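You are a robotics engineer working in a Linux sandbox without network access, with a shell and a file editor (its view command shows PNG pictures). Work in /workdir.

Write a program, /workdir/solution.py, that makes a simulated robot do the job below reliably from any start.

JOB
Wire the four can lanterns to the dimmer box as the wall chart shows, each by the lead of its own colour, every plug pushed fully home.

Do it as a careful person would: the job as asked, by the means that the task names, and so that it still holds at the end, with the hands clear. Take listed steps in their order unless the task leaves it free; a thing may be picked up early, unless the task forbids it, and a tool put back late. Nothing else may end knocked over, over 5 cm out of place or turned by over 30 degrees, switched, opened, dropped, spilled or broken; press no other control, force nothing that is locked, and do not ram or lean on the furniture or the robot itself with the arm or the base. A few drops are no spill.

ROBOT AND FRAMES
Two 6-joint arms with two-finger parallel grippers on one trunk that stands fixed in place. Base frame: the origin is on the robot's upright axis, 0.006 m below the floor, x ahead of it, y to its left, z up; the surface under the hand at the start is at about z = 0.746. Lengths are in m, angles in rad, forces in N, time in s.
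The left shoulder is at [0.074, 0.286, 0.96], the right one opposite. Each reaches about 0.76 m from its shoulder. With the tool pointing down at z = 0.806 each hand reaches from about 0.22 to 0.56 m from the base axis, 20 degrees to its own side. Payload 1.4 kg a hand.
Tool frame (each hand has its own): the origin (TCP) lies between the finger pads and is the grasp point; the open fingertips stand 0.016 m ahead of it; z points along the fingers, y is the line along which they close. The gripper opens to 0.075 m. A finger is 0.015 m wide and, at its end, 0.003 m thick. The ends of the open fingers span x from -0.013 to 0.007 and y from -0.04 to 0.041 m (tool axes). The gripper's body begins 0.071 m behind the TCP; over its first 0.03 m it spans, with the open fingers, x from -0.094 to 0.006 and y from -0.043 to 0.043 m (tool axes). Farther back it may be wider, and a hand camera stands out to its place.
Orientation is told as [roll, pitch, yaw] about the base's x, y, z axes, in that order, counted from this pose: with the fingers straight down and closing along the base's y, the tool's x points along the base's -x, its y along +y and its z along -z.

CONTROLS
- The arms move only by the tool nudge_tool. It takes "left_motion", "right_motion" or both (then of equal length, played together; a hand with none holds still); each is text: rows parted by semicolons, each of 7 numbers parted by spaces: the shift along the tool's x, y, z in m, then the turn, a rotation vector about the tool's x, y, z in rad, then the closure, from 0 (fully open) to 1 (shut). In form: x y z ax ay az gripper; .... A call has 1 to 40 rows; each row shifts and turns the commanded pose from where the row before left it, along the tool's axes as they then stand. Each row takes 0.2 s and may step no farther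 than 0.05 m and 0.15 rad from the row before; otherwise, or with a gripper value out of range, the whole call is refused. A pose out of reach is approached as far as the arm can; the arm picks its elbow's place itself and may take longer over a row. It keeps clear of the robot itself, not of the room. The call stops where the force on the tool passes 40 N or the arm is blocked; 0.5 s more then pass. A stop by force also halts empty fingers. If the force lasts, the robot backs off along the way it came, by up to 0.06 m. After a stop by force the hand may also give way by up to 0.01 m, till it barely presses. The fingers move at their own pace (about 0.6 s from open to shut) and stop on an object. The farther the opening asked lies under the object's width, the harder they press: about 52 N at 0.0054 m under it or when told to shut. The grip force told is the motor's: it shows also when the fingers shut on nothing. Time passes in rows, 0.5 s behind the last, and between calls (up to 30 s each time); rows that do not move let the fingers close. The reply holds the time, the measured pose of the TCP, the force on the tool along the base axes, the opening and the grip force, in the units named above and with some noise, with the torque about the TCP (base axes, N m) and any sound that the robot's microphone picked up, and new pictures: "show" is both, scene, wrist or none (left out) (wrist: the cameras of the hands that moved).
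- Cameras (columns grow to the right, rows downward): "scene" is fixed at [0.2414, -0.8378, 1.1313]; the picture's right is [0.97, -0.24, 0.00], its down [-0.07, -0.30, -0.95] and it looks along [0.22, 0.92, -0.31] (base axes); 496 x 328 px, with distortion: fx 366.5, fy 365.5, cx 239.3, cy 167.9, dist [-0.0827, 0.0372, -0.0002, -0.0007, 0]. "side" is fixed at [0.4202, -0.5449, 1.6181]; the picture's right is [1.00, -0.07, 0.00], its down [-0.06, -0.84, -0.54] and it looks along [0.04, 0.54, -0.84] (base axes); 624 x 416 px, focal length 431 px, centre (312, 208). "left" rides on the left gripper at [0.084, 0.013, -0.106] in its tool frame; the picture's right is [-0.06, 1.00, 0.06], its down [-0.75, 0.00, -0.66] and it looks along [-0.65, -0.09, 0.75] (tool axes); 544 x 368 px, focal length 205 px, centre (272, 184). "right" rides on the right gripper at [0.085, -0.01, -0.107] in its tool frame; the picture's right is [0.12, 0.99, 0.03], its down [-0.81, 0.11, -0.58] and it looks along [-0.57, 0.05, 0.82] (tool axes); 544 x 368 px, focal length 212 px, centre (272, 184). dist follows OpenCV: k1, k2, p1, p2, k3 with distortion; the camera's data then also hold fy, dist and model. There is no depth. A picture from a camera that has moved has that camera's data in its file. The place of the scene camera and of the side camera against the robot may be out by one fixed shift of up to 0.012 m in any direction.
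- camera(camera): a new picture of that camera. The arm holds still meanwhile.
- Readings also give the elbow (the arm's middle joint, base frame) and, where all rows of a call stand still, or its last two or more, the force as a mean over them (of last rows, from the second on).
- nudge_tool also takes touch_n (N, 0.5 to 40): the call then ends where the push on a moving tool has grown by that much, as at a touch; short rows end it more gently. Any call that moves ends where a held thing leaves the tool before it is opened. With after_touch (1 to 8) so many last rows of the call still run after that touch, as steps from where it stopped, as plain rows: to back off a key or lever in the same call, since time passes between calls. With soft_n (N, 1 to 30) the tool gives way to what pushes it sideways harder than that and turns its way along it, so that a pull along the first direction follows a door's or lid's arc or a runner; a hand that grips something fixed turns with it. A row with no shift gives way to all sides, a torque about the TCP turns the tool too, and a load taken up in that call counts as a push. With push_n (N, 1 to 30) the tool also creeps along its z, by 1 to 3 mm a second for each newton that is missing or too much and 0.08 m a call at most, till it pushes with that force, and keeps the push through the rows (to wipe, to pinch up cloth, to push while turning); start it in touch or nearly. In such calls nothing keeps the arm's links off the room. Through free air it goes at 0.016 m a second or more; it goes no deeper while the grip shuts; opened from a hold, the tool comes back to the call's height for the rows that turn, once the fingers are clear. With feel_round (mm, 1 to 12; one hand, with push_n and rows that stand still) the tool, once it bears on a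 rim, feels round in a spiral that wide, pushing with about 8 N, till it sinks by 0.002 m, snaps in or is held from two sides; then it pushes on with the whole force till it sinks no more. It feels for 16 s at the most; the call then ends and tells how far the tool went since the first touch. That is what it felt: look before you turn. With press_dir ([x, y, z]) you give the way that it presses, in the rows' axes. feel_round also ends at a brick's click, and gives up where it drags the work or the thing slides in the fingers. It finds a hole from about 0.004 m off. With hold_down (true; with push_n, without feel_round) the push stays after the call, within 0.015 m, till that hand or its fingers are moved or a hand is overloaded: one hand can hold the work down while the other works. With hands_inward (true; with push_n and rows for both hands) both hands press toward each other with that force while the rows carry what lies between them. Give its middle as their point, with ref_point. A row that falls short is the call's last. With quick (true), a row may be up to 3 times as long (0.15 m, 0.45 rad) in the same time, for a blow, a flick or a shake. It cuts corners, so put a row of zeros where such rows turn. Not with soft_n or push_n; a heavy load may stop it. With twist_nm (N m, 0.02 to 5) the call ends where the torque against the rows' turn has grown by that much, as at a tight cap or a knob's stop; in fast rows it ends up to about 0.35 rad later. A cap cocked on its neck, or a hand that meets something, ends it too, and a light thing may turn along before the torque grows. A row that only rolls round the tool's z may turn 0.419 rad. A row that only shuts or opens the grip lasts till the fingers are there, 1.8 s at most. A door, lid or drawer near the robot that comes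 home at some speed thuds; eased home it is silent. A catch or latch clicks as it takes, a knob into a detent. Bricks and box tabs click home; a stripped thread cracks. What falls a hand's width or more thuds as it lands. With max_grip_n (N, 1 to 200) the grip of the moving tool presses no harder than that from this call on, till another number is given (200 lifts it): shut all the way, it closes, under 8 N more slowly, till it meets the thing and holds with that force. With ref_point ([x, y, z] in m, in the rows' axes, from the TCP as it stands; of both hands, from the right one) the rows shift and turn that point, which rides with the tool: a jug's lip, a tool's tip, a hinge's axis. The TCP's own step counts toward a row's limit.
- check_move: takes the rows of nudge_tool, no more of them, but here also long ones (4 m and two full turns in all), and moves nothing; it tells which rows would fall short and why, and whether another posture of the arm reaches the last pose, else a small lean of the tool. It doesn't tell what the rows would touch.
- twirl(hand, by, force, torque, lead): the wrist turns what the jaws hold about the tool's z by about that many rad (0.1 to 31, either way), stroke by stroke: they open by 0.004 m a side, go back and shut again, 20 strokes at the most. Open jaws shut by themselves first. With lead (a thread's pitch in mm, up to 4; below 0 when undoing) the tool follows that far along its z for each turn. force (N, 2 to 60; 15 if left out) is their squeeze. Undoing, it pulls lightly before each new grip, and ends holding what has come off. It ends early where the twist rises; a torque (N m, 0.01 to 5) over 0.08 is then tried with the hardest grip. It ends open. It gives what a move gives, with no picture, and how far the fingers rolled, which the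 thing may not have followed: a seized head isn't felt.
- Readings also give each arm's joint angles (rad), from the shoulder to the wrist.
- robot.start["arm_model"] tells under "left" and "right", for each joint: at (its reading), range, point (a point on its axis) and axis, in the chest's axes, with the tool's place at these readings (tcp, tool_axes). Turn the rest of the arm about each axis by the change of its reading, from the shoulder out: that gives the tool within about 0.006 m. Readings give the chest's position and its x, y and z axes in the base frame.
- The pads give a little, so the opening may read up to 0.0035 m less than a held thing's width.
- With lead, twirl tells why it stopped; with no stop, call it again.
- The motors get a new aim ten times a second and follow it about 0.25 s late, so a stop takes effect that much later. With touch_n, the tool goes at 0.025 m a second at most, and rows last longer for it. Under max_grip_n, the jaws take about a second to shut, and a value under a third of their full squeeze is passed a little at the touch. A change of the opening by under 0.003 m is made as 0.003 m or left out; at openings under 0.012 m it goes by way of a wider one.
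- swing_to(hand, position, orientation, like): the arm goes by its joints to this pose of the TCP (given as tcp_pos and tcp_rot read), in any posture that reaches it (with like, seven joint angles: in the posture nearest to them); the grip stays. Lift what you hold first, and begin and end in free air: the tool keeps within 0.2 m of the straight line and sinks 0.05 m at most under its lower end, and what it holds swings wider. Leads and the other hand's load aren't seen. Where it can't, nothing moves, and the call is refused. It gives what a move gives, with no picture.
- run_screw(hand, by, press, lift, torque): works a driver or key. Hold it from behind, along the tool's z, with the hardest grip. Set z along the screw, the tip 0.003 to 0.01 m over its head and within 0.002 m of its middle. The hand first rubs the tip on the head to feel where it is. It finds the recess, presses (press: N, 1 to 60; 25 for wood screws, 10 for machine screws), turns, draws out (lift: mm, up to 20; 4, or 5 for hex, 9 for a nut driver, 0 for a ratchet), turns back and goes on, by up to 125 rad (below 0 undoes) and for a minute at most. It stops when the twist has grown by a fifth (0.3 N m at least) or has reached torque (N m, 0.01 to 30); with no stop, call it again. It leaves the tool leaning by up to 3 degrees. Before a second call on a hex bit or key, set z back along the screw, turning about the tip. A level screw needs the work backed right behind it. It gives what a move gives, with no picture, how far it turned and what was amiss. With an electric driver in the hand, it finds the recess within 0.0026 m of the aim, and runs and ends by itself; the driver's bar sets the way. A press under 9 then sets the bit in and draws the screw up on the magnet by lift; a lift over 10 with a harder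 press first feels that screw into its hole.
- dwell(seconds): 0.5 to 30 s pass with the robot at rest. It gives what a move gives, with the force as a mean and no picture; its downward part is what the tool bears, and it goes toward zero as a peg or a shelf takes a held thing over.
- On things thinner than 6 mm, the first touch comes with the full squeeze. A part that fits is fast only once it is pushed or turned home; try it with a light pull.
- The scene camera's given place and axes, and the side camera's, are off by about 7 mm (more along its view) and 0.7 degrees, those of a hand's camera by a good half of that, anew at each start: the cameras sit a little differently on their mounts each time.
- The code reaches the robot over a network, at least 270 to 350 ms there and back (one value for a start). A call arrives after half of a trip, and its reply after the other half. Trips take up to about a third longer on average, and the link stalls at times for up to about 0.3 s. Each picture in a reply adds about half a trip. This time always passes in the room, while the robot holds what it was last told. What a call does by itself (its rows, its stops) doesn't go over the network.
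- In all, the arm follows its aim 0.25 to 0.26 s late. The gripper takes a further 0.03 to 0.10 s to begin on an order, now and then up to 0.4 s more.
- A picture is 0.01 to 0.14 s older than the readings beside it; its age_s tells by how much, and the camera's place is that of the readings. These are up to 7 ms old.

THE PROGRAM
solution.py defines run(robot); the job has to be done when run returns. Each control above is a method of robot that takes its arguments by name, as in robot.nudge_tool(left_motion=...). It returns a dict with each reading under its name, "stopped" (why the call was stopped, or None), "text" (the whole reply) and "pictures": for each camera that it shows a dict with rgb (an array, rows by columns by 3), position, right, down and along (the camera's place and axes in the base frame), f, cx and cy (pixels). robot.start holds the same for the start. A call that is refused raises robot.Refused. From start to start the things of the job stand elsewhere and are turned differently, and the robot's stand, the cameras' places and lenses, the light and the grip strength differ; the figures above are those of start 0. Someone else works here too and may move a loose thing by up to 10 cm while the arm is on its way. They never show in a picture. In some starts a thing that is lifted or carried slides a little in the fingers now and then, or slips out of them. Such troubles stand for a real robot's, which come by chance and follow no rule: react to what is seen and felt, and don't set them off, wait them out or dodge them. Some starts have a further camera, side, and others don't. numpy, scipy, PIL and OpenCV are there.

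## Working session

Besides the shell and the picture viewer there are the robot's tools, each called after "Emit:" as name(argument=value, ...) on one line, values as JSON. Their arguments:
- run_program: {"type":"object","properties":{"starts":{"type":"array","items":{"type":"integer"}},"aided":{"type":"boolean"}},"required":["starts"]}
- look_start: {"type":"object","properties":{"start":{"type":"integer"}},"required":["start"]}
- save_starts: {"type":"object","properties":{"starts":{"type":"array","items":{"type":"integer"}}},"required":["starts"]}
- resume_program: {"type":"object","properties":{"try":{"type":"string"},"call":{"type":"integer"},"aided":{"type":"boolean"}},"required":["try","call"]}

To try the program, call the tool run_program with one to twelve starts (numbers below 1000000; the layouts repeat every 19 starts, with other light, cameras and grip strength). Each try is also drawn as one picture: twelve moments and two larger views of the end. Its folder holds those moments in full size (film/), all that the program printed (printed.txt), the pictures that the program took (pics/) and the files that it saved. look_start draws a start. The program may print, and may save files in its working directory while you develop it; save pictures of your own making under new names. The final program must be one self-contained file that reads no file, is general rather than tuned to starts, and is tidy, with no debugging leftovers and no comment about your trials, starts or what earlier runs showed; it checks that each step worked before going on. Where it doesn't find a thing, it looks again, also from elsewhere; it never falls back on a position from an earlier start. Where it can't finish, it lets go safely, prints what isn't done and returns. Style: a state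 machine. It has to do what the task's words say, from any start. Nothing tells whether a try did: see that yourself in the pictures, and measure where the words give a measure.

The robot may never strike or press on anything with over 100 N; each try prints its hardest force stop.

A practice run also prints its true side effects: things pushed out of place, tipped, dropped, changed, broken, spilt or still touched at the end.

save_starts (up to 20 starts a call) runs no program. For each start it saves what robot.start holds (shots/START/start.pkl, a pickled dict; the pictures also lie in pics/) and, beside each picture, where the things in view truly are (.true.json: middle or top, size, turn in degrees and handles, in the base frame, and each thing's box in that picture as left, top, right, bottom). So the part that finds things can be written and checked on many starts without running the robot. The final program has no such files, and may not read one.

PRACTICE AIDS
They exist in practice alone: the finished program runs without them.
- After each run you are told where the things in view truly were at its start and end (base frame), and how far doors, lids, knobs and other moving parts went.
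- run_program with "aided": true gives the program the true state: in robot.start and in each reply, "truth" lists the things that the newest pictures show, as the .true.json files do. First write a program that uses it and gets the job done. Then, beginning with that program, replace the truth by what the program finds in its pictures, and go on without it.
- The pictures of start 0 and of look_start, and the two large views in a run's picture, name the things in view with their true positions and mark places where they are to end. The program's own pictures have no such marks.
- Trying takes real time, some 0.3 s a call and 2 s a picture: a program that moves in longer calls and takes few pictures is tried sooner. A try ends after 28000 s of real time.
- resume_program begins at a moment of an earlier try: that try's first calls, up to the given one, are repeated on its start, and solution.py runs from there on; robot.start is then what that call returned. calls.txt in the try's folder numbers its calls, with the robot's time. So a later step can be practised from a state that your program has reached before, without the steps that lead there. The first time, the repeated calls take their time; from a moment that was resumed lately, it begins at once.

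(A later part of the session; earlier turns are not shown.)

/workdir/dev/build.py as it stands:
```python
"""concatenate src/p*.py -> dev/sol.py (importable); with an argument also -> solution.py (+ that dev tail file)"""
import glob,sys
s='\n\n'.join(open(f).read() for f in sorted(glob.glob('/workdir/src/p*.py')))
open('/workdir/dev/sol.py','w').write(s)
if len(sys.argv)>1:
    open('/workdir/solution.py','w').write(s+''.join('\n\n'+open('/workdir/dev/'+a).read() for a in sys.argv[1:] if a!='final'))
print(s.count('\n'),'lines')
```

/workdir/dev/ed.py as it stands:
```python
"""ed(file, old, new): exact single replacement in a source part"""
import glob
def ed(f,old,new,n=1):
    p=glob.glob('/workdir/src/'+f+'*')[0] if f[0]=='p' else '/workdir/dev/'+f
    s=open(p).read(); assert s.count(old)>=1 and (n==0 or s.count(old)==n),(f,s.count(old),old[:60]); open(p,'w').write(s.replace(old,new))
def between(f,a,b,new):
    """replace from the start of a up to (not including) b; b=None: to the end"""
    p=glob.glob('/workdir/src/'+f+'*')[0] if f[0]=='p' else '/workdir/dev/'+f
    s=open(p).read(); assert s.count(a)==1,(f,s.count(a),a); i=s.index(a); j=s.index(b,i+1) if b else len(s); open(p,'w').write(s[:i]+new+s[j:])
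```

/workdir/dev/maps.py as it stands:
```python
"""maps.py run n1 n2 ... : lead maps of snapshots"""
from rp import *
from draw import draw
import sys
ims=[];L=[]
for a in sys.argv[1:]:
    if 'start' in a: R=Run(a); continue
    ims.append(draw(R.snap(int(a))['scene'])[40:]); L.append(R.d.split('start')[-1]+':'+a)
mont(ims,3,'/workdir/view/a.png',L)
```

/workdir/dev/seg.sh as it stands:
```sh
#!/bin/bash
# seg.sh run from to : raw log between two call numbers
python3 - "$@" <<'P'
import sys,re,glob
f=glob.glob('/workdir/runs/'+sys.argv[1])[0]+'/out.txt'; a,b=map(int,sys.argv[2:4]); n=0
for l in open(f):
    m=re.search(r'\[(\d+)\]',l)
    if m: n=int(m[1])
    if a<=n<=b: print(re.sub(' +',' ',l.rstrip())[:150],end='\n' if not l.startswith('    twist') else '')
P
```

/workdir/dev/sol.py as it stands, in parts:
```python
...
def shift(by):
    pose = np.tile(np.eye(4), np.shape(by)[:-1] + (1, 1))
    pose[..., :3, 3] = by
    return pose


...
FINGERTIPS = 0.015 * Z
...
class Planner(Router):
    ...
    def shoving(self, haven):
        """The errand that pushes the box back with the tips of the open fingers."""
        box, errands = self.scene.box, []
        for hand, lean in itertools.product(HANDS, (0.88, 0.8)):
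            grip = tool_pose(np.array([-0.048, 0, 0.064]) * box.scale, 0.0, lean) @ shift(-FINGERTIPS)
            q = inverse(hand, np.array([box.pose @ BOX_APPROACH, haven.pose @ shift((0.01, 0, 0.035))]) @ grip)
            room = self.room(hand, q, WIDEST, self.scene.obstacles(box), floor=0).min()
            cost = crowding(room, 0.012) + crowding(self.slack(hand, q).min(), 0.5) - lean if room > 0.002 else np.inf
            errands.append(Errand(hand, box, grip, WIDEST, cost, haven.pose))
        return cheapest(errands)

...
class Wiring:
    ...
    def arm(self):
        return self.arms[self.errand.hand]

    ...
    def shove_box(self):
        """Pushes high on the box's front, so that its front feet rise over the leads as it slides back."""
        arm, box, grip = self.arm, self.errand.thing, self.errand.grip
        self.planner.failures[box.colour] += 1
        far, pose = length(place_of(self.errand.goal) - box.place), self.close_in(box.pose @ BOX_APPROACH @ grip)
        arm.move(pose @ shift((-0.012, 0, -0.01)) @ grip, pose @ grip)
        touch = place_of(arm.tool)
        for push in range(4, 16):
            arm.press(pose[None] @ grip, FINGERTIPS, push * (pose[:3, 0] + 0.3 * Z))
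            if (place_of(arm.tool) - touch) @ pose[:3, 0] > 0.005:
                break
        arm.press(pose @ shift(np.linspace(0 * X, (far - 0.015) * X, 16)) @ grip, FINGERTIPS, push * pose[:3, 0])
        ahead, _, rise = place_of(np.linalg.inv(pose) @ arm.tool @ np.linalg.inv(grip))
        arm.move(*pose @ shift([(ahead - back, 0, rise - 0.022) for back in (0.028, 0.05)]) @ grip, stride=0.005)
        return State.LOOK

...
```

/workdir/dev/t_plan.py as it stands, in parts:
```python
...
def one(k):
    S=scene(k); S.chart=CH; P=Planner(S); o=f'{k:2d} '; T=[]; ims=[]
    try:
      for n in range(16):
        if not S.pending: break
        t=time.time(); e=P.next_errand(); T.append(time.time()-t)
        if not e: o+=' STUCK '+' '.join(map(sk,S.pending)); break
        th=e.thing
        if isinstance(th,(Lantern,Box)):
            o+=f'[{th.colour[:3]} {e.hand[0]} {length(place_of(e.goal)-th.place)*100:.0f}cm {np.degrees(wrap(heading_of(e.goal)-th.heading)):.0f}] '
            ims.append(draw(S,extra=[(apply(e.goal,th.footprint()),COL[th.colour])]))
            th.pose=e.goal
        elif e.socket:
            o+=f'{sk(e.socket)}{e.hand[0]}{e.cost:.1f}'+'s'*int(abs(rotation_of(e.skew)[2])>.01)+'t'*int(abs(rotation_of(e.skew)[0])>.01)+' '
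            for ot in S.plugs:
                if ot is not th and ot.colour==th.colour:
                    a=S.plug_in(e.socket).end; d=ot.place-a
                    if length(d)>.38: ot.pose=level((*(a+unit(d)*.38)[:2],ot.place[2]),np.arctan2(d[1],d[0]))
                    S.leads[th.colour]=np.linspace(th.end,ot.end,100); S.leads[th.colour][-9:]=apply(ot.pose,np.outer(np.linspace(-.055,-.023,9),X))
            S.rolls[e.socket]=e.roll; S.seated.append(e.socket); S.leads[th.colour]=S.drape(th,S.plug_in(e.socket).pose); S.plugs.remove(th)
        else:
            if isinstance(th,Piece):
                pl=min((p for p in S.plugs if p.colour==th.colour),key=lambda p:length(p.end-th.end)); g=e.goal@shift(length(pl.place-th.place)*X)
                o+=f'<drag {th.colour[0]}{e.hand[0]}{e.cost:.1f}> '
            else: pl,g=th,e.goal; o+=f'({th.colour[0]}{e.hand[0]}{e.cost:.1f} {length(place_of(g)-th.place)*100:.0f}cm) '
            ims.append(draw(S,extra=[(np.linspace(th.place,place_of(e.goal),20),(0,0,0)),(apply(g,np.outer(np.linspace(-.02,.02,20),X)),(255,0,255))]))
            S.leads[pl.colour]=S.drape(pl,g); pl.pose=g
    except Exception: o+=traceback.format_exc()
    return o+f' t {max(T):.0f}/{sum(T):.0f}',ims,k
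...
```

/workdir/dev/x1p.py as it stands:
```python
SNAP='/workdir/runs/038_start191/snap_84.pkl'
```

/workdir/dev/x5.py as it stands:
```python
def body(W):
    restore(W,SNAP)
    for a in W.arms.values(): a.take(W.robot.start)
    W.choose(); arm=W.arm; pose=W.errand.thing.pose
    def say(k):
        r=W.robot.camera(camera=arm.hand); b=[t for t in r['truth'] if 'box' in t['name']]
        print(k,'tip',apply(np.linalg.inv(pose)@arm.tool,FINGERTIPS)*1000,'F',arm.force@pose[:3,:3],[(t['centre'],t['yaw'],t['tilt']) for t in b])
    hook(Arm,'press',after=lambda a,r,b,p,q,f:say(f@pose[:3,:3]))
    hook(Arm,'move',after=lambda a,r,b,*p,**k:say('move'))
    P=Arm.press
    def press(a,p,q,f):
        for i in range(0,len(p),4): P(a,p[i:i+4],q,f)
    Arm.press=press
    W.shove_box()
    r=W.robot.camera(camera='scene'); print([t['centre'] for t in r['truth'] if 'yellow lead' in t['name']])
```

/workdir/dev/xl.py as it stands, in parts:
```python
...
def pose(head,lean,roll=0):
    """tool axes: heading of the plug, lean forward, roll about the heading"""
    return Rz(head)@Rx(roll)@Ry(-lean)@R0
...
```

```bash
cd /workdir && cat runs/047*/out.txt | cut -c1-200
```

```text
[84] t0 r0 choose
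 => 84 right green lantern [632 -96] -6 -> ([602.0, -126.0], -6) cost 1.41 lean 0.80 hd 30 roll 0.0 open 0.075
[84] t0 r0 shove_box
move tip [  9.   10.1 131.2] F [-6.5 -2.1  0.2] [([0.551, 0.04, 0.787], -108.0, 0)]
[4.  0.1 1.2] tip [ 24.3   6.4 143.2] F [-0.2  0.6 -1.9] [([0.551, 0.04, 0.787], -108.0, 0)]
[4.  0.1 0. ] tip [ 29.6   8.4 151. ] F [-9.5 -3.2 -0.4] [([0.551, 0.04, 0.787], -108.0, 0)]
[4.  0.1 0. ] tip [ 38.   11.  152.5] F [-8.7 -2.7  0.4] [([0.551, 0.04, 0.787], -108.0, 0)]
[4.  0.1 0. ] tip [ 44.5  12.7 153.7] F [-8.7 -3.1 -1.3] [([0.551, 0.04, 0.787], -108.0, 0)]
[4.  0.1 0. ] tip [ 52.8  11.  154.3] F [-9.4 -3.8 -1.5] [([0.551, 0.04, 0.787], -108.0, 0)]
move tip [ 14.4   9.5 131.4] F [8.3 2.8 0.3] [([0.551, 0.04, 0.787], -108.0, 0)]
[[0.449, -0.016, 0.752]]
```

```bash
cd /workdir/dev && python3 - <<'E'
from ed import *
ed('p7','''        arm.press(pose @ shift(np.linspace(0 * X, (far - 0.015) * X, 16)) @ grip, FINGERTIPS, push * pose[:3, 0])
''','''        path = pose @ shift(np.linspace(0 * X, (far - 0.012) * X, 16)) @ grip
        arm.press(path, FINGERTIPS, push * (pose[:3, 0] - 0.3 * Z))
''')
ed('p6','0, 0.064])','0, 0.062])')
E
cd ..; echo "SNAP='/workdir/runs/038_start208/snap_122.pkl'" > dev/x1p.py; sed -i 's/W.choose(); arm/W.choose(); W.errand=W.planner.shoving(W.planner.havens[0]); arm/' dev/x5.py; python3 dev/build.py log.py x5.py x1p.py
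```

```text
2136 lines
```

Emit:
resume_program(try="038_start208", call=122, aided=true)

```text
start 208: the program ran to its end; ended at 375 s after 30 calls; force stops 0; side effects: none; picture: runs/048_start208/film.png
truly, at the start (base frame, m): green lead middle [0.297, -0.048, 0.734]; green plug middle [0.327, 0.172, 0.737], turned -35.0 degrees; green plug middle [0.247, -0.247, 0.737], turned 163.0 degrees; red lead middle [0.312, -0.172, 0.734]; red plug middle [0.397, -0.015, 0.737], turned 154.0 degrees; red plug middle [0.304, -0.391, 0.737], turned -28.0 degrees; blue lead middle [0.401, -0.072, 0.734]; blue plug middle [0.377, 0.119, 0.737], turned -120.0 degrees; blue plug middle [0.396, -0.279, 0.737], turned -26.0 degrees; yellow lead middle [0.48, -0.096, 0.734]; yellow plug middle [0.539, 0.118, 0.737], turned -119.0 degrees; yellow plug middle [0.42, -0.313, 0.737], turned -52.0 degrees; blue can lantern middle [0.542, -0.277, 0.812], turned -74.0 degrees; dimmer box middle [0.51, -0.106, 0.77], turned -100.0 degrees; yellow can lantern middle [0.569, 0.04, 0.812], turned -98.0 degrees; green can lantern middle [0.637, -0.151, 0.812], turned -23.0 degrees
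truly, at the end (base frame, m): green lead middle [0.297, -0.048, 0.734]; green plug middle [0.327, 0.172, 0.737], turned -35.0 degrees; green plug middle [0.247, -0.247, 0.737], turned 163.0 degrees; red lead middle [0.312, -0.172, 0.734]; red plug middle [0.397, -0.015, 0.737], turned 154.0 degrees; red plug middle [0.304, -0.391, 0.737], turned -28.0 degrees; blue lead middle [0.401, -0.072, 0.734]; blue plug middle [0.377, 0.119, 0.737], turned -120.0 degrees; blue plug middle [0.396, -0.279, 0.737], turned -26.0 degrees; yellow lead middle [0.48, -0.096, 0.734]; yellow plug middle [0.54, 0.119, 0.737], turned -112.0 degrees; yellow plug middle [0.419, -0.313, 0.737], turned -61.0 degrees; dimmer box middle [0.55, -0.113, 0.769], turned -100.0 degrees; yellow can lantern middle [0.569, 0.04, 0.812], turned -98.0 degrees; blue can lantern middle [0.542, -0.277, 0.812], turned -74.0 degrees; red can lantern middle [0.451, 0.166, 0.812], turned -88.0 degrees
seated 0 errands 3 setbacks 0
```

```bash
cd /workdir && tail -n 9 runs/048*/out.txt | cut -c1-200; echo "SNAP='/workdir/runs/038_start191/snap_84.pkl'" > dev/x1p.py; python3 dev/build.py log.py x5.py x1p.py
```

```text
[ 7.9 -0.   2.6] tip [-45.5  -2.5  61.7] F [-7.5  0.6 -2.6] [([0.51, -0.106, 0.77], -100.0, 2)]
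[ 8.9 -0.   2.9] tip [-45.1  -2.5  62. ] F [-8.3  0.5 -1.4] [([0.51, -0.106, 0.77], -100.0, 2)]
[ 9.9 -0.   3.2] tip [-32.3  -8.5  77.8] F [-6.   0.6 -2. ] [([0.522, -0.108, 0.778], -100.0, 16)]
[10.1 -0.  -2.8] tip [-16.9  -6.9  89.5] F [-11.5   4.5   4.7] [([0.528, -0.109, 0.778], -100.0, 16)]
[10.1 -0.  -2.8] tip [-5.5 -6.  91.7] F [-12.3   4.3   5. ] [([0.538, -0.111, 0.778], -100.0, 16)]
[10.1 -0.  -2.8] tip [ 7.2 -6.  94.2] F [-13.7   3.1   4.7] [([0.549, -0.113, 0.778], -100.0, 16)]
[10.1 -0.  -2.8] tip [21.7 -6.3 97.1] F [-12.5   4.7   5.6] [([0.562, -0.115, 0.778], -100.0, 16)]
move tip [-21.6  -3.6  78.6] F [ 6.2 -4.7 -0.6] [([0.55, -0.113, 0.769], -100.0, 0)]
[[0.48, -0.096, 0.734]]
2136 lines
```

Emit:
resume_program(try="038_start191", call=84, aided=true)

```text
start 191: the program ran to its end; ended at 260 s after 30 calls; force stops 0; side effects: none; picture: runs/049_start191/film.png
truly, at the start (base frame, m): green lead middle [0.257, 0.048, 0.751]; green plug middle [0.324, 0.247, 0.754], turned -136.0 degrees; green plug middle [0.299, -0.153, 0.754], turned -46.0 degrees; red lead middle [0.48, 0.104, 0.753]; red plug middle [0.431, 0.297, 0.754], turned -90.0 degrees; red plug middle [0.478, -0.11, 0.755], turned -100.0 degrees; blue lead middle [0.466, 0.157, 0.753]; blue plug middle [0.47, 0.371, 0.754], turned 11.0 degrees; blue plug middle [0.38, -0.045, 0.754], turned 160.0 degrees; yellow lead middle [0.449, -0.016, 0.752]; yellow plug middle [0.491, 0.209, 0.755], turned -109.0 degrees; yellow plug middle [0.428, -0.244, 0.754], turned 13.0 degrees; yellow can lantern middle [0.55, 0.232, 0.831], turned -75.0 degrees; dimmer box middle [0.551, 0.04, 0.787], turned -108.0 degrees; blue can lantern middle [0.611, -0.256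, 0.831], turned -126.0 degrees; green can lantern middle [0.638, -0.092, 0.831], turned -95.0 degrees
truly, at the end (base frame, m): green lead middle [0.257, 0.048, 0.751]; green plug middle [0.324, 0.247, 0.754], turned -136.0 degrees; green plug middle [0.299, -0.153, 0.754], turned -46.0 degrees; red lead middle [0.48, 0.103, 0.753]; red plug middle [0.431, 0.297, 0.754], turned -90.0 degrees; red plug middle [0.478, -0.11, 0.755], turned -100.0 degrees; blue lead middle [0.466, 0.157, 0.753]; blue plug middle [0.47, 0.371, 0.754], turned 12.0 degrees; blue plug middle [0.38, -0.045, 0.754], turned 159.0 degrees; yellow lead middle [0.449, -0.016, 0.752]; yellow plug middle [0.491, 0.209, 0.755], turned -109.0 degrees; yellow plug middle [0.428, -0.244, 0.754], turned -17.0 degrees; dimmer box middle [0.565, 0.036, 0.787], turned -109.0 degrees; yellow can lantern middle [0.55, 0.232, 0.831], turned -75.0 degrees; green can lantern middle [0.641, -0.092, 0.831], turned -98.0 degrees; red can lantern middle [0.661, 0.335, 0.831], turned -68.0 degrees
seated 0 errands 2 setbacks 0
```

```bash
cd /workdir && tail -n 9 runs/049*/out.txt | cut -c1-200
```

```text
[ 8.  -0.   2.5] tip [-47.9  -0.3  59.3] F [-6.3  0.1 -2.3] [([0.551, 0.04, 0.787], -108.0, 1)]
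[ 9.  -0.   2.8] tip [-47.5  -0.2  59.6] F [-8.3 -1.1 -2. ] [([0.552, 0.04, 0.787], -108.0, 1)]
[10.  -0.   3.1] tip [-38.8  -2.6  69.1] F [-7.8 -0.6 -1.9] [([0.562, 0.037, 0.791], -109.0, 6)]
[10.   0.  -2.9] tip [-15.6  -5.5  94.5] F [-12.4   1.1   5. ] [([0.57, 0.034, 0.796], -109.0, 16)]
[10.   0.  -2.9] tip [-13.3  -5.7  94.4] F [-15.8   1.    8.2] [([0.572, 0.033, 0.796], -109.0, 15)]
[10.   0.  -2.9] tip [-12.1  -5.5  94.6] F [-21.8   2.8  11.8] [([0.572, 0.033, 0.796], -109.0, 16)]
[10.   0.  -2.9] tip [-6.9 -5.3 96.1] F [-24.9   2.9  12.8] [([0.576, 0.032, 0.796], -109.0, 16)]
move tip [-51.3  -2.   77.7] F [ 4.  -0.2 -2.1] [([0.565, 0.036, 0.787], -109.0, 0)]
[[0.449, -0.016, 0.752]]
```

```bash
cd /workdir/dev && python3 - <<'E'
from ed import *
ed('p7','(far - 0.012) * X','(far - 0.02) * X')
ed('t_plan.py','th.pose=e.goal','th.pose=e.goal@shift(-.022*X*isinstance(th,Box))')
E
cd ..; python3 dev/build.py log.py; cd dev; python3 t_plan.py 1 4 5 18 0
```

```text
2136 lines
 1 [red l 5cm -24] [gre r 3cm 0] [box l 4cm 0] yBl1.0s yLl1.0t rBl1.0s [yel l 5cm 0] gBr1.2 gLl1.2 bBl1.3s (br1.7 26cm) bLr0.4s (rl2.2 15cm) rLl0.6s  t 1/4
 4 [yel r 11cm 0] [box r 7cm 0] gBr1.1 yBr1.2 yLr0.7s rBl1.3s rLl1.3s bBr1.4s (gr1.6 22cm) gLr0.6s bLr1.1s  t 1/3
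 5 [red l 2cm -96] [gre r 5cm 48] [yel l 17cm 0] [red l 0cm 24] [box l 4cm 0] yBr1.3 yLl0.4s rBr1.0 gBr1.1 rLr1.1 bBl1.3s bLr0.8s gLr0.7  t 4/12
18 [red r 29cm 0] [gre r 27cm -96] [box r 8cm 0] rBr1.2 bBr1.5s rLl1.8 gBr1.5 yBr2.0s bLr0.3 (gr1.8 17cm) gLr0.2 <drag yl2.2> yLr0.1  t 2/7
 0 gBr1.1 rLr0.9 (br1.3 19cm) rBr0.0 bLr0.8 gLr0.6 yLr1.1 <drag yl2.4> yBr0.0 <drag br5.5> <drag br1.6> <drag br0.7> bBr-1.0  t 1/5
```

Emit:
run_program(starts=[191,194,195,208,198,202,192,193,197,199,200,201], aided=true)

```text
start 191: the program ran to its end; ended at 1573 s after 598 calls; force stops 0; side effects: none; picture: runs/050_start191/film.png
truly, at the start (base frame, m): green lead middle [0.257, 0.048, 0.751]; green plug middle [0.324, 0.247, 0.754], turned -136.0 degrees; green plug middle [0.299, -0.153, 0.754], turned -46.0 degrees; red lead middle [0.48, 0.104, 0.753]; red plug middle [0.431, 0.297, 0.754], turned -90.0 degrees; red plug middle [0.478, -0.11, 0.755], turned -100.0 degrees; blue lead middle [0.466, 0.157, 0.753]; blue plug middle [0.47, 0.371, 0.754], turned 11.0 degrees; blue plug middle [0.38, -0.045, 0.754], turned 160.0 degrees; yellow lead middle [0.449, -0.016, 0.752]; yellow plug middle [0.491, 0.209, 0.755], turned -109.0 degrees; yellow plug middle [0.428, -0.244, 0.754], turned 13.0 degrees; yellow can lantern middle [0.55, 0.232, 0.831], turned -75.0 degrees; dimmer box middle [0.551, 0.04, 0.787], turned -108.0 degrees; blue can lantern middle [0.611, -0.256, 0.831], turned -126.0 degrees; green can lantern middle [0.638, -0.092, 0.831], turned -95.0 degrees
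truly, at the end (base frame, m): green lead middle [0.469, -0.023, 0.765]; green plug middle [0.534, 0.111, 0.786], turned -98.0 degrees; green plug middle [0.593, -0.135, 0.786], turned 86.0 degrees; red lead middle [0.488, 0.174, 0.769]; red plug middle [0.611, 0.315, 0.786], turned -67.0 degrees; red plug middle [0.519, 0.078, 0.787], turned 64.0 degrees; blue lead middle [0.487, -0.035, 0.773]; blue plug middle [0.504, 0.046, 0.787], turned 66.0 degrees; blue plug middle [0.575, -0.228, 0.787], turned -128.0 degrees; yellow lead middle [0.429, 0.088, 0.771]; yellow plug middle [0.497, 0.218, 0.786], turned -73.0 degrees; yellow plug middle [0.489, 0.013, 0.786], turned 164.0 degrees; yellow can lantern middle [0.55, 0.232, 0.831], turned -75.0 degrees; blue can lantern middle [0.619, -0.261, 0.831], turned -126.0 degrees; red can lantern middle [0.662, 0.335, 0.831], turned -68.0 degrees
seated 8 errands 14 setbacks 0

start 194: the program ran to its end; ended at 1945 s after 743 calls; force stops 0; side effects: none; picture: runs/050_start194/film.png
truly, at the start (base frame, m): green lead middle [0.356, -0.007, 0.745]; green plug middle [0.336, 0.206, 0.748], turned -68.0 degrees; green plug middle [0.397, -0.213, 0.748], turned -41.0 degrees; red lead middle [0.406, -0.07, 0.745]; red plug middle [0.493, 0.126, 0.748], turned -138.0 degrees; red plug middle [0.319, -0.274, 0.748], turned -87.0 degrees; blue lead middle [0.471, -0.007, 0.744]; blue plug middle [0.442, 0.221, 0.748], turned 169.0 degrees; blue plug middle [0.5, -0.234, 0.748], turned -84.0 degrees; yellow lead middle [0.486, -0.195, 0.744]; yellow plug middle [0.532, 0.029, 0.748], turned 73.0 degrees; yellow plug middle [0.442, -0.421, 0.748], turned 177.0 degrees; dimmer box middle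 [0.528, -0.107, 0.782], turned -100.0 degrees; green can lantern middle [0.602, -0.301, 0.823], turned -92.0 degrees; blue can lantern middle [0.535, -0.443, 0.823], turned -101.0 degrees; red can lantern middle [0.599, 0.177, 0.823], turned -96.0 degrees
truly, at the end (base frame, m): green lead middle [0.471, -0.145, 0.76]; green plug middle [0.573, -0.026, 0.779], turned 29.0 degrees; green plug middle [0.549, -0.299, 0.779], turned -134.0 degrees; red lead middle [0.454, 0.048, 0.757]; red plug middle [0.546, 0.182, 0.779], turned -41.0 degrees; red plug middle [0.551, -0.054, 0.779], turned 52.0 degrees; blue lead middle [0.45, -0.202, 0.761]; blue plug middle [0.53, -0.082, 0.779], turned -53.0 degrees; blue plug middle [0.481, -0.402, 0.779], turned -102.0 degrees; yellow lead middle [0.479, -0.035, 0.756]; yellow plug middle [0.594, 0.031, 0.78], turned -96.0 degrees; yellow plug middle [0.507, -0.109, 0.78], turned 43.0 degrees; blue can lantern middle [0.534, -0.412, 0.823], turned -102.0 degrees; green can lantern middle [0.603, -0.301, 0.823], turned -92.0 degrees; red can lantern middle [0.599, 0.177, 0.823], turned -96.0 degrees
seated 8 errands 18 setbacks 1

start 195: the program ran to its end; ended at 1681 s after 654 calls; force stops 0; side effects: none; picture: runs/050_start195/film.png
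truly, at the start (base frame, m): green lead middle [0.233, -0.012, 0.749]; green plug middle [0.251, 0.195, 0.753], turned -71.0 degrees; green plug middle [0.263, -0.228, 0.753], turned 82.0 degrees; red lead middle [0.336, -0.114, 0.749]; red plug middle [0.292, 0.093, 0.753], turned -71.0 degrees; red plug middle [0.325, -0.324, 0.753], turned -124.0 degrees; blue lead middle [0.465, 0.033, 0.749]; blue plug middle [0.449, 0.262, 0.753], turned 95.0 degrees; blue plug middle [0.48, -0.196, 0.753], turned 89.0 degrees; yellow lead middle [0.402, -0.2, 0.749]; yellow plug middle [0.412, 0.011, 0.753], turned 177.0 degrees; yellow plug middle [0.503, -0.386, 0.753], turned 51.0 degrees; yellow can lantern middle [0.472, 0.16, 0.831], turned -85.0 degrees; dimmer box middle [0.514, -0.042, 0.785], turned -86.0 degrees; blue can lantern middle [0.521, -0.285, 0.829], turned -32.0 degrees; red can lantern middle [0.613, 0.106, 0.829], turned -47.0 degrees
truly, at the end (base frame, m): green lead middle [0.441, -0.105, 0.768]; green plug middle [0.468, 0.006, 0.785], turned -52.0 degrees; green plug middle [0.614, -0.196, 0.784], turned 172.0 degrees; red lead middle [0.476, 0.094, 0.758]; red plug middle [0.602, 0.132, 0.785], turned -143.0 degrees; red plug middle [0.472, -0.03, 0.785], turned 130.0 degrees; blue lead middle [0.454, -0.219, 0.767]; blue plug middle [0.476, -0.066, 0.785], turned -129.0 degrees; blue plug middle [0.491, -0.331, 0.785], turned 93.0 degrees; yellow lead middle [0.371, -0.005, 0.761]; yellow plug middle [0.368, 0.193, 0.784], turned 4.0 degrees; yellow plug middle [0.48, -0.103, 0.784], turned 169.0 degrees; yellow can lantern middle [0.38, 0.246, 0.829], turned -12.0 degrees; blue can lantern middle [0.52, -0.285, 0.829], turned -32.0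 degrees
seated 8 errands 16 setbacks 1

start 208: the program ran to its end; ended at 1703 s after 646 calls; force stops 0; side effects: none; picture: runs/050_start208/film.png
truly, at the start (base frame, m): green lead middle [0.297, -0.048, 0.734]; green plug middle [0.327, 0.172, 0.737], turned -35.0 degrees; green plug middle [0.247, -0.247, 0.737], turned 163.0 degrees; red lead middle [0.312, -0.172, 0.734]; red plug middle [0.397, -0.015, 0.737], turned 154.0 degrees; red plug middle [0.304, -0.391, 0.737], turned -28.0 degrees; blue lead middle [0.401, -0.072, 0.734]; blue plug middle [0.377, 0.119, 0.737], turned -120.0 degrees; blue plug middle [0.396, -0.279, 0.737], turned -26.0 degrees; yellow lead middle [0.48, -0.096, 0.734]; yellow plug middle [0.539, 0.118, 0.737], turned -119.0 degrees; yellow plug middle [0.42, -0.313, 0.737], turned -52.0 degrees; blue can lantern middle [0.542, -0.277, 0.812], turned -74.0 degrees; dimmer box middle [0.51, -0.106, 0.77], turned -100.0 degrees; yellow can lantern middle [0.569, 0.04, 0.812], turned -98.0 degrees; green can lantern middle [0.637, -0.151, 0.812], turned -23.0 degrees
truly, at the end (base frame, m): green lead middle [0.41, -0.036, 0.745]; green plug middle [0.465, 0.097, 0.768], turned 5.0 degrees; green plug middle [0.536, -0.057, 0.768], turned 113.0 degrees; red lead middle [0.476, -0.218, 0.747]; red plug middle [0.53, -0.091, 0.768], turned -43.0 degrees; red plug middle [0.612, -0.328, 0.768], turned -90.0 degrees; blue lead middle [0.399, -0.206, 0.745]; blue plug middle [0.524, -0.126, 0.768], turned -4.0 degrees; blue plug middle [0.491, -0.291, 0.768], turned 159.0 degrees; yellow lead middle [0.422, -0.058, 0.756]; yellow plug middle [0.517, 0.048, 0.769], turned -98.0 degrees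; yellow plug middle [0.517, -0.16, 0.768], turned 150.0 degrees; blue can lantern middle [0.542, -0.277, 0.812], turned -74.0 degrees; green can lantern middle [0.484, 0.146, 0.812], turned -21.0 degrees; red can lantern middle [0.665, -0.327, 0.812], turned -89.0 degrees
seated 8 errands 16 setbacks 1

start 198: the program ran to its end; ended at 1124 s after 451 calls; force stops 0; side effects: none; picture: runs/050_start198/film.png
truly, at the start (base frame, m): green lead middle [0.262, 0.014, 0.735]; green plug middle [0.357, 0.199, 0.739], turned -120.0 degrees; green plug middle [0.295, -0.195, 0.739], turned -53.0 degrees; red lead middle [0.408, -0.096, 0.735]; red plug middle [0.389, 0.121, 0.739], turned 60.0 degrees; red plug middle [0.468, -0.302, 0.739], turned 11.0 degrees; blue lead middle [0.371, -0.038, 0.737]; blue plug middle [0.388, 0.17, 0.739], turned -39.0 degrees; blue plug middle [0.352, -0.251, 0.739], turned 110.0 degrees; yellow lead middle [0.462, -0.119, 0.735]; yellow plug middle [0.425, 0.107, 0.739], turned -100.0 degrees; yellow plug middle [0.499, -0.345, 0.739], turned -98.0 degrees; red can lantern middle [0.445, 0.248, 0.814], turned -94.0 degrees; green can lantern middle [0.608, -0.221, 0.814], turned -86.0 degrees; dimmer box middle [0.555, -0.049, 0.77], turned -41.0 degrees; blue can lantern middle [0.589, -0.358, 0.814], turned -43.0 degrees
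truly, at the end (base frame, m): green lead middle [0.433, -0.137, 0.749]; green plug middle [0.476, -0.058, 0.77], turned -5.0 degrees; green plug middle [0.555, -0.223, 0.77], turned 161.0 degrees; red lead middle [0.421, 0.034, 0.751]; red plug middle [0.412, 0.235, 0.77], turned 111.0 degrees; red plug middle [0.502, -0.082, 0.77], turned 130.0 degrees; blue lead middle [0.474, -0.254, 0.749]; blue plug middle [0.529, -0.105, 0.77], turned -12.0 degrees; blue plug middle [0.56, -0.39, 0.77], turned -179.0 degrees; yellow lead middle [0.465, -0.036, 0.746]; yellow plug middle [0.514, 0.121, 0.77], turned 66.0 degrees; yellow plug middle [0.555, -0.128, 0.77], turned 115.0 degrees; red can lantern middle [0.461, 0.254, 0.814], turned -69.0 degrees; blue can lantern middle [0.596, -0.35, 0.814], turned -41.0 degrees; green can lantern middle [0.608, -0.22, 0.814], turned -87.0 degrees
seated 8 errands 10 setbacks 0

start 202: the program ran to its end; ended at 1617 s after 633 calls; force stops 0; side effects: none; picture: runs/050_start202/film.png
truly, at the start (base frame, m): green lead middle [0.221, -0.106, 0.744]; green plug middle [0.24, 0.112, 0.747], turned -99.0 degrees; green plug middle [0.23, -0.319, 0.747], turned -72.0 degrees; red lead middle [0.27, -0.166, 0.744]; red plug middle [0.304, 0.051, 0.747], turned -72.0 degrees; red plug middle [0.342, -0.373, 0.747], turned -70.0 degrees; blue lead middle [0.393, 0.09, 0.744]; blue plug middle [0.364, 0.299, 0.747], turned -67.0 degrees; blue plug middle [0.354, -0.112, 0.747], turned -75.0 degrees; yellow lead middle [0.417, -0.011, 0.745]; yellow plug middle [0.417, 0.206, 0.748], turned -111.0 degrees; yellow plug middle [0.395, -0.223, 0.747], turned -151.0 degrees; green can lantern middle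 [0.508, -0.263, 0.827], turned -78.0 degrees; yellow can lantern middle [0.497, 0.096, 0.827], turned -79.0 degrees; dimmer box middle [0.558, -0.101, 0.781], turned -51.0 degrees; red can lantern middle [0.642, 0.119, 0.827], turned -105.0 degrees
truly, at the end (base frame, m): green lead middle [0.446, -0.098, 0.797]; green plug middle [0.412, -0.144, 0.78], turned -20.0 degrees; green plug middle [0.602, 0.01, 0.781], turned 70.0 degrees; red lead middle [0.38, -0.021, 0.764]; red plug middle [0.453, 0.161, 0.78], turned 7.0 degrees; red plug middle [0.441, -0.168, 0.781], turned 145.0 degrees; blue lead middle [0.458, -0.265, 0.758]; blue plug middle [0.47, -0.192, 0.781], turned -14.0 degrees; blue plug middle [0.615, -0.305, 0.781], turned 95.0 degrees; yellow lead middle [0.39, -0.128, 0.756]; yellow plug middle [0.435, 0.042, 0.78], turned -6.0 degrees; yellow plug middle [0.499, -0.216, 0.781], turned 178.0 degrees; dimmer box middle [0.497, -0.131, 0.781], turned -40.0 degrees; red can lantern middle [0.509, 0.167, 0.827], turned -83.0 degrees; blue can lantern middle [0.672, -0.3, 0.827], turned -85.0 degrees
seated 8 errands 15 setbacks 1

start 192: the program ran to its end; ended at 1517 s after 589 calls; force stops 0; side effects: none; picture: runs/050_start192/film.png
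truly, at the start (base frame, m): green lead middle [0.345, 0.243, 0.751]; green plug middle [0.276, 0.436, 0.754], turned -82.0 degrees; green plug middle [0.44, 0.046, 0.754], turned -68.0 degrees; red lead middle [0.299, 0.03, 0.752]; red plug middle [0.355, 0.238, 0.755], turned -114.0 degrees; red plug middle [0.315, -0.194, 0.754], turned -9.0 degrees; blue lead middle [0.238, 0.105, 0.751]; blue plug middle [0.269, 0.259, 0.754], turned 151.0 degrees; blue plug middle [0.346, -0.085, 0.754], turned -24.0 degrees; yellow lead middle [0.413, -0.034, 0.75]; yellow plug middle [0.387, 0.193, 0.754], turned 66.0 degrees; yellow plug middle [0.457, -0.258, 0.754], turned -106.0 degrees; yellow can lantern middle [0.489, 0.249, 0.83], turned -58.0 degrees; dimmer box middle [0.561, 0.084, 0.786], turned -120.0 degrees; red can lantern middle [0.495, 0.399, 0.83], turned -60.0 degrees; green can lantern middle [0.579, -0.096, 0.83], turned -33.0 degrees
truly, at the end (base frame, m): green lead middle [0.469, 0.019, 0.761]; green plug middle [0.537, 0.16, 0.785], turned 56.0 degrees; green plug middle [0.535, -0.135, 0.786], turned 143.0 degrees; red lead middle [0.453, 0.24, 0.77]; red plug middle [0.447, 0.372, 0.786], turned -13.0 degrees; red plug middle [0.519, 0.13, 0.785], turned 127.0 degrees; blue lead middle [0.441, -0.013, 0.762]; blue plug middle [0.5, 0.099, 0.785], turned 56.0 degrees; blue plug middle [0.53, -0.202, 0.785], turned 159.0 degrees; yellow lead middle [0.418, 0.129, 0.76]; yellow plug middle [0.48, 0.268, 0.785], turned 167.0 degrees; yellow plug middle [0.482, 0.069, 0.786], turned 64.0 degrees; red can lantern middle [0.494, 0.399, 0.83], turned -60.0 degrees; yellow can lantern middle [0.53, 0.289, 0.83], turned -68.0 degrees; blue can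 lantern middle [0.566, -0.243, 0.83], turned -138.0 degrees
seated 8 errands 12 setbacks 1

start 193: the program ran to its end; ended at 1126 s after 444 calls; force stops 0; side effects: none; picture: runs/050_start193/film.png
truly, at the start (base frame, m): green lead middle [0.206, -0.007, 0.738]; green plug middle [0.319, 0.179, 0.742], turned -64.0 degrees; green plug middle [0.202, -0.216, 0.742], turned -108.0 degrees; red lead middle [0.326, -0.125, 0.738]; red plug middle [0.318, 0.08, 0.742], turned -58.0 degrees; red plug middle [0.226, -0.309, 0.742], turned -90.0 degrees; blue lead middle [0.357, -0.004, 0.738]; blue plug middle [0.344, 0.222, 0.742], turned -136.0 degrees; blue plug middle [0.335, -0.232, 0.742], turned 4.0 degrees; yellow lead middle [0.36, -0.12, 0.738]; yellow plug middle [0.381, 0.108, 0.742], turned 159.0 degrees; yellow plug middle [0.333, -0.347, 0.742], turned -16.0 degrees; blue can lantern middle [0.42, -0.467, 0.816], turned -151.0 degrees; green can lantern middle [0.455, -0.264, 0.816], turned -67.0 degrees; yellow can lantern middle [0.499, 0.02, 0.816], turned -92.0 degrees; red can lantern middle [0.491, 0.195, 0.816], turned -113.0 degrees
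truly, at the end (base frame, m): green lead middle [0.284, -0.116, 0.744]; green plug middle [0.487, -0.079, 0.772], turned -33.0 degrees; green plug middle [0.195, -0.219, 0.742], turned -107.0 degrees; red lead middle [0.315, -0.114, 0.738]; red plug middle [0.356, 0.101, 0.742], turned -105.0 degrees; red plug middle [0.223, -0.318, 0.742], turned -86.0 degrees; blue lead middle [0.38, -0.221, 0.754]; blue plug middle [0.491, -0.149, 0.773], turned -104.0 degrees; blue plug middle [0.395, -0.421, 0.772], turned 105.0 degrees; yellow lead middle [0.37, -0.117, 0.75]; yellow plug middle [0.446, 0.021, 0.773], turned -33.0 degrees; yellow plug middle [0.493, -0.184, 0.772], turned 98.0 degrees; blue can lantern middle [0.421, -0.467, 0.816], turned -152.0 degrees; green can lantern middle [0.455, -0.264, 0.816], turned -67.0 degrees; red can lantern middle [0.491, 0.195, 0.816], turned -113.0 degrees; dimmer box middle [0.55, -0.128, 0.773], turned -87.0 degrees
seated 5 errands 11 setbacks 5

start 197: the program ran to its end; ended at 1433 s after 551 calls; force stops 0; side effects: none; picture: runs/050_start197/film.png
truly, at the start (base frame, m): green lead middle [0.294, 0.12, 0.739]; green plug middle [0.317, 0.327, 0.742], turned -77.0 degrees; green plug middle [0.277, -0.075, 0.742], turned -62.0 degrees; red lead middle [0.388, -0.156, 0.74]; red plug middle [0.355, 0.068, 0.742], turned -86.0 degrees; red plug middle [0.413, -0.381, 0.742], turned -151.0 degrees; blue lead middle [0.348, 0.001, 0.739]; blue plug middle [0.386, 0.179, 0.742], turned -114.0 degrees; blue plug middle [0.359, -0.208, 0.742], turned -155.0 degrees; yellow lead middle [0.414, -0.076, 0.739]; yellow plug middle [0.435, 0.152, 0.742], turned -104.0 degrees; yellow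 plug middle [0.395, -0.304, 0.742], turned -117.0 degrees; dimmer box middle [0.532, -0.037, 0.773], turned -104.0 degrees; yellow can lantern middle [0.564, 0.135, 0.817], turned -100.0 degrees; blue can lantern middle [0.546, -0.255, 0.817], turned -53.0 degrees; red can lantern middle [0.585, 0.244, 0.817], turned -20.0 degrees
truly, at the end (base frame, m): green lead middle [0.405, -0.038, 0.761]; green plug middle [0.488, 0.029, 0.773], turned -48.0 degrees; green plug middle [0.424, -0.184, 0.773], turned 169.0 degrees; red lead middle [0.451, 0.054, 0.769]; red plug middle [0.48, -0.005, 0.773], turned -104.0 degrees; red plug middle [0.523, 0.234, 0.774], turned 108.0 degrees; blue lead middle [0.434, -0.125, 0.768]; blue plug middle [0.471, -0.04, 0.773], turned -57.0 degrees; blue plug middle [0.502, -0.286, 0.773], turned 132.0 degrees; yellow lead middle [0.406, 0.045, 0.762]; yellow plug middle [0.512, 0.144, 0.773], turned 75.0 degrees; yellow plug middle [0.463, -0.074, 0.773], turned 157.0 degrees; blue can lantern middle [0.545, -0.255, 0.817], turned -53.0 degrees; red can lantern middle [0.559, 0.273, 0.817], turned -43.0 degrees; green can lantern middle [0.477, -0.175, 0.817], turned -80.0 degrees; yellow can lantern middle [0.564, 0.135, 0.817], turned -100.0 degrees
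seated 8 errands 13 setbacks 0

start 199: the program ran to its end; ended at 1596 s after 625 calls; force stops 0; side effects: none; picture: runs/050_start199/film.png
truly, at the start (base frame, m): green lead middle [0.397, 0.18, 0.739]; green plug middle [0.349, 0.398, 0.743], turned -66.0 degrees; green plug middle [0.489, -0.016, 0.743], turned -105.0 degrees; red lead middle [0.37, -0.127, 0.74]; red plug middle [0.291, 0.089, 0.743], turned -49.0 degrees; red plug middle [0.435, -0.347, 0.743], turned 136.0 degrees; blue lead middle [0.318, 0.064, 0.74]; blue plug middle [0.277, 0.279, 0.743], turned -72.0 degrees; blue plug middle [0.272, -0.154, 0.743], turned -136.0 degrees; yellow lead middle [0.372, -0.021, 0.741]; yellow plug middle [0.419, 0.182, 0.743], turned -151.0 degrees; yellow plug middle [0.361, -0.243, 0.743], turned -91.0 degrees; red can lantern middle [0.458, 0.257, 0.82], turned -53.0 degrees; yellow can lantern middle [0.58, 0.171, 0.82], turned -110.0 degrees; green can lantern middle [0.538, -0.156, 0.82], turned -96.0 degrees; dimmer box middle [0.571, 0.004, 0.775], turned -98.0 degrees
truly, at the end (base frame, m): green lead middle [0.394, -0.019, 0.752]; green plug middle [0.519, 0.065, 0.775], turned 3.0 degrees; green plug middle [0.483, -0.149, 0.775], turned 152.0 degrees; red lead middle [0.36, 0.089, 0.754]; red plug middle [0.413, 0.225, 0.775], turned 0.0 degrees; red plug middle [0.514, 0.029, 0.775], turned 137.0 degrees; blue lead middle [0.422, -0.147, 0.761]; blue plug middle [0.509, -0.006, 0.775], turned -77.0 degrees; blue plug middle [0.514, -0.302, 0.775], turned 31.0 degrees; yellow lead middle [0.388, 0.036, 0.745]; yellow plug middle [0.404, 0.234, 0.743], turned -18.0 degrees; yellow plug middle [0.504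, -0.042, 0.775], turned 142.0 degrees; red can lantern middle [0.457, 0.257, 0.82], turned -54.0 degrees; blue can lantern middle [0.568, -0.294, 0.82], turned -82.0 degrees; yellow can lantern middle [0.579, 0.177, 0.82], turned -86.0 degrees; green can lantern middle [0.537, -0.155, 0.82], turned -97.0 degrees
seated 7 errands 15 setbacks 5

start 200: the program ran to its end; ended at 1355 s after 522 calls; force stops 0; side effects: none; picture: runs/050_start200/film.png
truly, at the start (base frame, m): green lead middle [0.382, 0.155, 0.738]; green plug middle [0.484, 0.36, 0.741], turned 91.0 degrees; green plug middle [0.315, -0.054, 0.741], turned -82.0 degrees; red lead middle [0.366, 0.067, 0.74]; red plug middle [0.398, 0.277, 0.742], turned -55.0 degrees; red plug middle [0.36, -0.155, 0.741], turned -1.0 degrees; blue lead middle [0.465, 0.063, 0.74]; blue plug middle [0.496, 0.283, 0.741], turned -91.0 degrees; blue plug middle [0.465, -0.148, 0.741], turned -35.0 degrees; yellow lead middle [0.424, -0.079, 0.739]; yellow plug middle [0.444, 0.144, 0.741], turned -117.0 degrees; yellow plug middle [0.404, -0.299, 0.741], turned -61.0 degrees; dimmer box middle [0.552, 0.002, 0.775], turned -94.0 degrees; blue can lantern middle [0.602, -0.245, 0.821], turned -47.0 degrees; yellow can lantern middle [0.571, 0.164, 0.821], turned -102.0 degrees
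truly, at the end (base frame, m): green lead middle [0.464, -0.064, 0.754]; green plug middle [0.494, 0.062, 0.774], turned -27.0 degrees; green plug middle [0.628, -0.119, 0.774], turned -148.0 degrees; red lead middle [0.431, 0.145, 0.749]; red plug middle [0.566, 0.271, 0.775], turned -57.0 degrees; red plug middle [0.491, 0.024, 0.774], turned 168.0 degrees; blue lead middle [0.476, -0.163, 0.749]; blue plug middle [0.489, -0.013, 0.774], turned 48.0 degrees; blue plug middle [0.58, -0.308, 0.774], turned -146.0 degrees; yellow lead middle [0.426, 0.035, 0.749]; yellow plug middle [0.515, 0.176, 0.775], turned -50.0 degrees; yellow plug middle [0.486, -0.051, 0.775], turned 86.0 degrees; red can lantern middle [0.609, 0.308, 0.821], turned -50.0 degrees; blue can lantern middle [0.623, -0.271, 0.821], turned -49.0 degrees; yellow can lantern middle [0.571, 0.164, 0.821], turned -102.0 degrees
seated 8 errands 12 setbacks 0

start 201: the program ran to its end; ended at 1149 s after 452 calls; force stops 0; side effects: none; picture: runs/050_start201/film.png
truly, at the start (base frame, m): green lead middle [0.288, 0.159, 0.748]; green plug middle [0.405, 0.346, 0.751], turned -137.0 degrees; green plug middle [0.22, -0.054, 0.751], turned -100.0 degrees; red lead middle [0.313, -0.053, 0.748]; red plug middle [0.359, 0.173, 0.751], turned -40.0 degrees; red plug middle [0.268, -0.279, 0.751], turned -55.0 degrees; blue lead middle [0.398, 0.051, 0.748]; blue plug middle [0.448, 0.271, 0.751], turned -100.0 degrees; blue plug middle [0.388, -0.155, 0.751], turned -102.0 degrees; yellow lead middle [0.43, -0.126, 0.748]; yellow plug middle [0.435, 0.104, 0.751], turned -112.0 degrees; yellow plug middle [0.425, -0.356, 0.751], turned -105.0 degrees; green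 can lantern middle [0.503, -0.148, 0.83], turned -99.0 degrees; dimmer box middle [0.517, 0.018, 0.784], turned -96.0 degrees; blue can lantern middle [0.501, -0.278, 0.83], turned -46.0 degrees; red can lantern middle [0.504, 0.323, 0.83], turned -117.0 degrees
truly, at the end (base frame, m): green lead middle [0.345, -0.012, 0.761]; green plug middle [0.461, 0.079, 0.784], turned -39.0 degrees; green plug middle [0.448, -0.139, 0.784], turned 113.0 degrees; red lead middle [0.372, 0.204, 0.761]; red plug middle [0.462, 0.34, 0.784], turned -22.0 degrees; red plug middle [0.457, 0.043, 0.784], turned 154.0 degrees; blue lead middle [0.395, -0.167, 0.759]; blue plug middle [0.453, 0.005, 0.784], turned -13.0 degrees; blue plug middle [0.461, -0.318, 0.784], turned 131.0 degrees; yellow lead middle [0.445, 0.088, 0.765]; yellow plug middle [0.523, 0.229, 0.784], turned 76.0 degrees; yellow plug middle [0.449, -0.031, 0.784], turned -96.0 degrees; red can lantern middle [0.514, 0.317, 0.83], turned -114.0 degrees; blue can lantern middle [0.501, -0.279, 0.83], turned -46.0 degrees; yellow can lantern middle [0.577, 0.217, 0.83], turned -102.0 degrees; green can lantern middle [0.503, -0.148, 0.83], turned -100.0 degrees
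seated 8 errands 10 setbacks 0
```

```bash
cd /workdir && cp -r src src_050 && cat dev/lg.sh && dev/lg.sh '050_start193' && dev/lg.sh '050_start199'
```

```text
#!/bin/bash
# compact log
for r in "$@"; do for d in /workdir/runs/$r; do echo "== $(basename $d)"
grep -v -E '\] t[0-9]+ r[0-9]+ (pick|let_go|lay|recover|choose|find_hole|push_home|lift_lantern|line_up|look|survey|read_chart)|^    (held|twist|from|shut)|^    tip.*\] $|^The chart|^Not done|^  File|^ +[~^]|^    (try:|def |state =|r=f)|stops so far|\] t[0-9]+ r[0-9]+ (lower|back_off)|! [0-9]+ stopped' $d/out.txt | python3 -c "
import sys,re
for l in sys.stdin:
    l=l.rstrip()
    if l==globals().get('last'): continue
    last=l
    if l.startswith('    carry') and max(abs(float(x)) for x in l.split('lag [')[1][:-1].split())<7: continue
    if l.startswith('    gaps') and all(abs(float(x))<2 for x in l.split()[3::2]): continue
    if 'heard: snap' in l: print(' SNAP',end=''); continue
    l=l.replace(' hd -0','').replace(' hd 0','').replace(' roll 0.0 ',' ').replace(' open 0.032','').replace(' lean 0.78','').replace('.0,',',').replace('.0]',']')
    print('\n'+l[:170],end='')
print()"; done; done
== 050_start193

 => 58 left green plug [313 180] 54 -> gB cost 1.11 SNAP
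 => 97 right blue plug [338 223] 111 -> bB cost 1.24
PICK: the blue plug is not where it was
 => 130 right yellow plug [ 328 -342] -99 -> yB cost 1.48 roll -0.25 open 0.034 skew [0.  0.  0.2] SNAP
 => 174 right yellow plug [384 126] 85 -> yL cost 0.29
PICK: the red lantern has been moved
 => 207 right yellow plug [384 129] 86 -> yL cost 0.79
PICK: the red lantern has been moved
 => 240 left yellow plug [383 129] 86 -> yL cost 1.05 open 0.034 skew [ 0.   0.  -0.4] SNAP
 => 279 right blue plug [337 225] 101 -> bB cost 1.74 SNAP
 => 320 right red plug [310  85] 121 -> rL cost 1.90 roll 0.75
LINE_UP: there is no free way for the right arm
 => 367 right blue plug [ 326 -219] -101 -> ([260, -420], -97) cost 1.43 lean 0.20 hd 180
 => 396 right blue plug [ 268 -425] -107 -> bL cost 0.37 SNAP
 => 436 right red plug [351 101] 97 -> rL cost 1.72 roll 0.75
PICK: the red lantern has been moved
[441] t1117 r1528 finish
== 050_start199

 => 58 right green plug [485  -8] -34 -> gL cost -0.23 SNAP
 => 98 right green plug [364 262] 89 -> gB cost 0.50 lean 0.86 SNAP
 => 141 right red plug [286  90] 105 -> rL cost 0.88 SNAP
 => 183 left yellow lantern [574 179] -20 -> ([574, 179], 5) cost 0.96 lean 0.80 hd 30 open 0.075
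 => 209 left yellow plug [ 359 -242] -105 -> yB cost 0.95 SNAP
 => 249 left red plug [ 386 -195] -72 -> rB cost 0.32 SNAP
 => 288 left blue plug [270 284] 114 -> ([300, 440], 95) cost 2.09 lean 0.20 hd 180
 => 316 left blue plug [303 441] 95 -> bB cost 1.37 SNAP
 => 362 left blue plug [265 -86] -74 -> ([380, -200], -35) cost 1.94 lean 0.50
 => 392 right blue plug [ 376 -198] -45 -> bL cost 0.46 SNAP
 => 433 left yellow piece [219 -65] -180 -> ([340, -20], -144) cost 3.19 lean 0.35 hd 180
PICK: the yellow piece is not in the hand
 => 471 right yellow piece [397 182] 88 -> ([400, 100], 91) cost 2.06 lean 0.50
PICK: the yellow piece is not in the hand
 => 509 right yellow piece [223 -71] -180 -> ([360, -80], -157) cost 3.11 lean 0.35 hd 180
PICK: the yellow piece is not in the hand
 => 547 left yellow piece [224 -80] 180 -> ([340, -20], -144) cost 3.19 lean 0.35 hd 180
PICK: the yellow piece is not in the hand
 => 585 right yellow piece [198 -72] -163 -> ([340, -80], -155) cost 3.24 lean 0.10 hd 180
PICK: the yellow piece is not in the hand
[623] t1593 r2127 finish
```

```bash
cd /workdir/dev && python3 maps.py 050_start193 97 174 320 436 050_start199 141 209 249 433 471 509; cd ..; dev/seg.sh 050_start199 433 445;  dev/seg.sh 050_start199 471 483
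```

```text
[433] t1091 r1725 choose
 => 433 left yellow piece [219 -65] -180 -> ([340.0, -20.0], -144) cost 3.19 lean 0.35 hd 180 roll 0.0 open 0.032
[433] t1091 r1725 pick
PICK: the yellow piece is not in the hand
[438] t1106 r1734 recover
[440] t1108 r1735 let_go
[443] t1112 r1738 look
 gaps 6 gL 1.5 gB 1.1 rL 1.2 yB 1.6 rB 1.1 bB 1.5 bL 0.2
 gaps 12 gL 0.5 gB 1.0 rL 0.6 yB 0.8 rB 1.0 bB 1.1 bL 0.3
[471] t1190 r1798 choose
 => 471 right yellow piece [397 182] 88 -> ([400.0, 100.0], 91) cost 2.06 lean 0.50 hd -0 roll 0.0 open 0.032
[471] t1190 r1798 pick
PICK: the yellow piece is not in the hand
[476] t1205 r1810 recover
[478] t1207 r1818 let_go
[481] t1211 r1827 look
 gaps 6 gL 1.2 gB 0.8 rL 1.1 yB 1.5 rB 1.0 bB 1.2 bL -0.1
 gaps 12 gL 0.4 gB 0.9 rL 0.7 yB 0.7 rB 0.9 bB 0.9 bL 0.2
```

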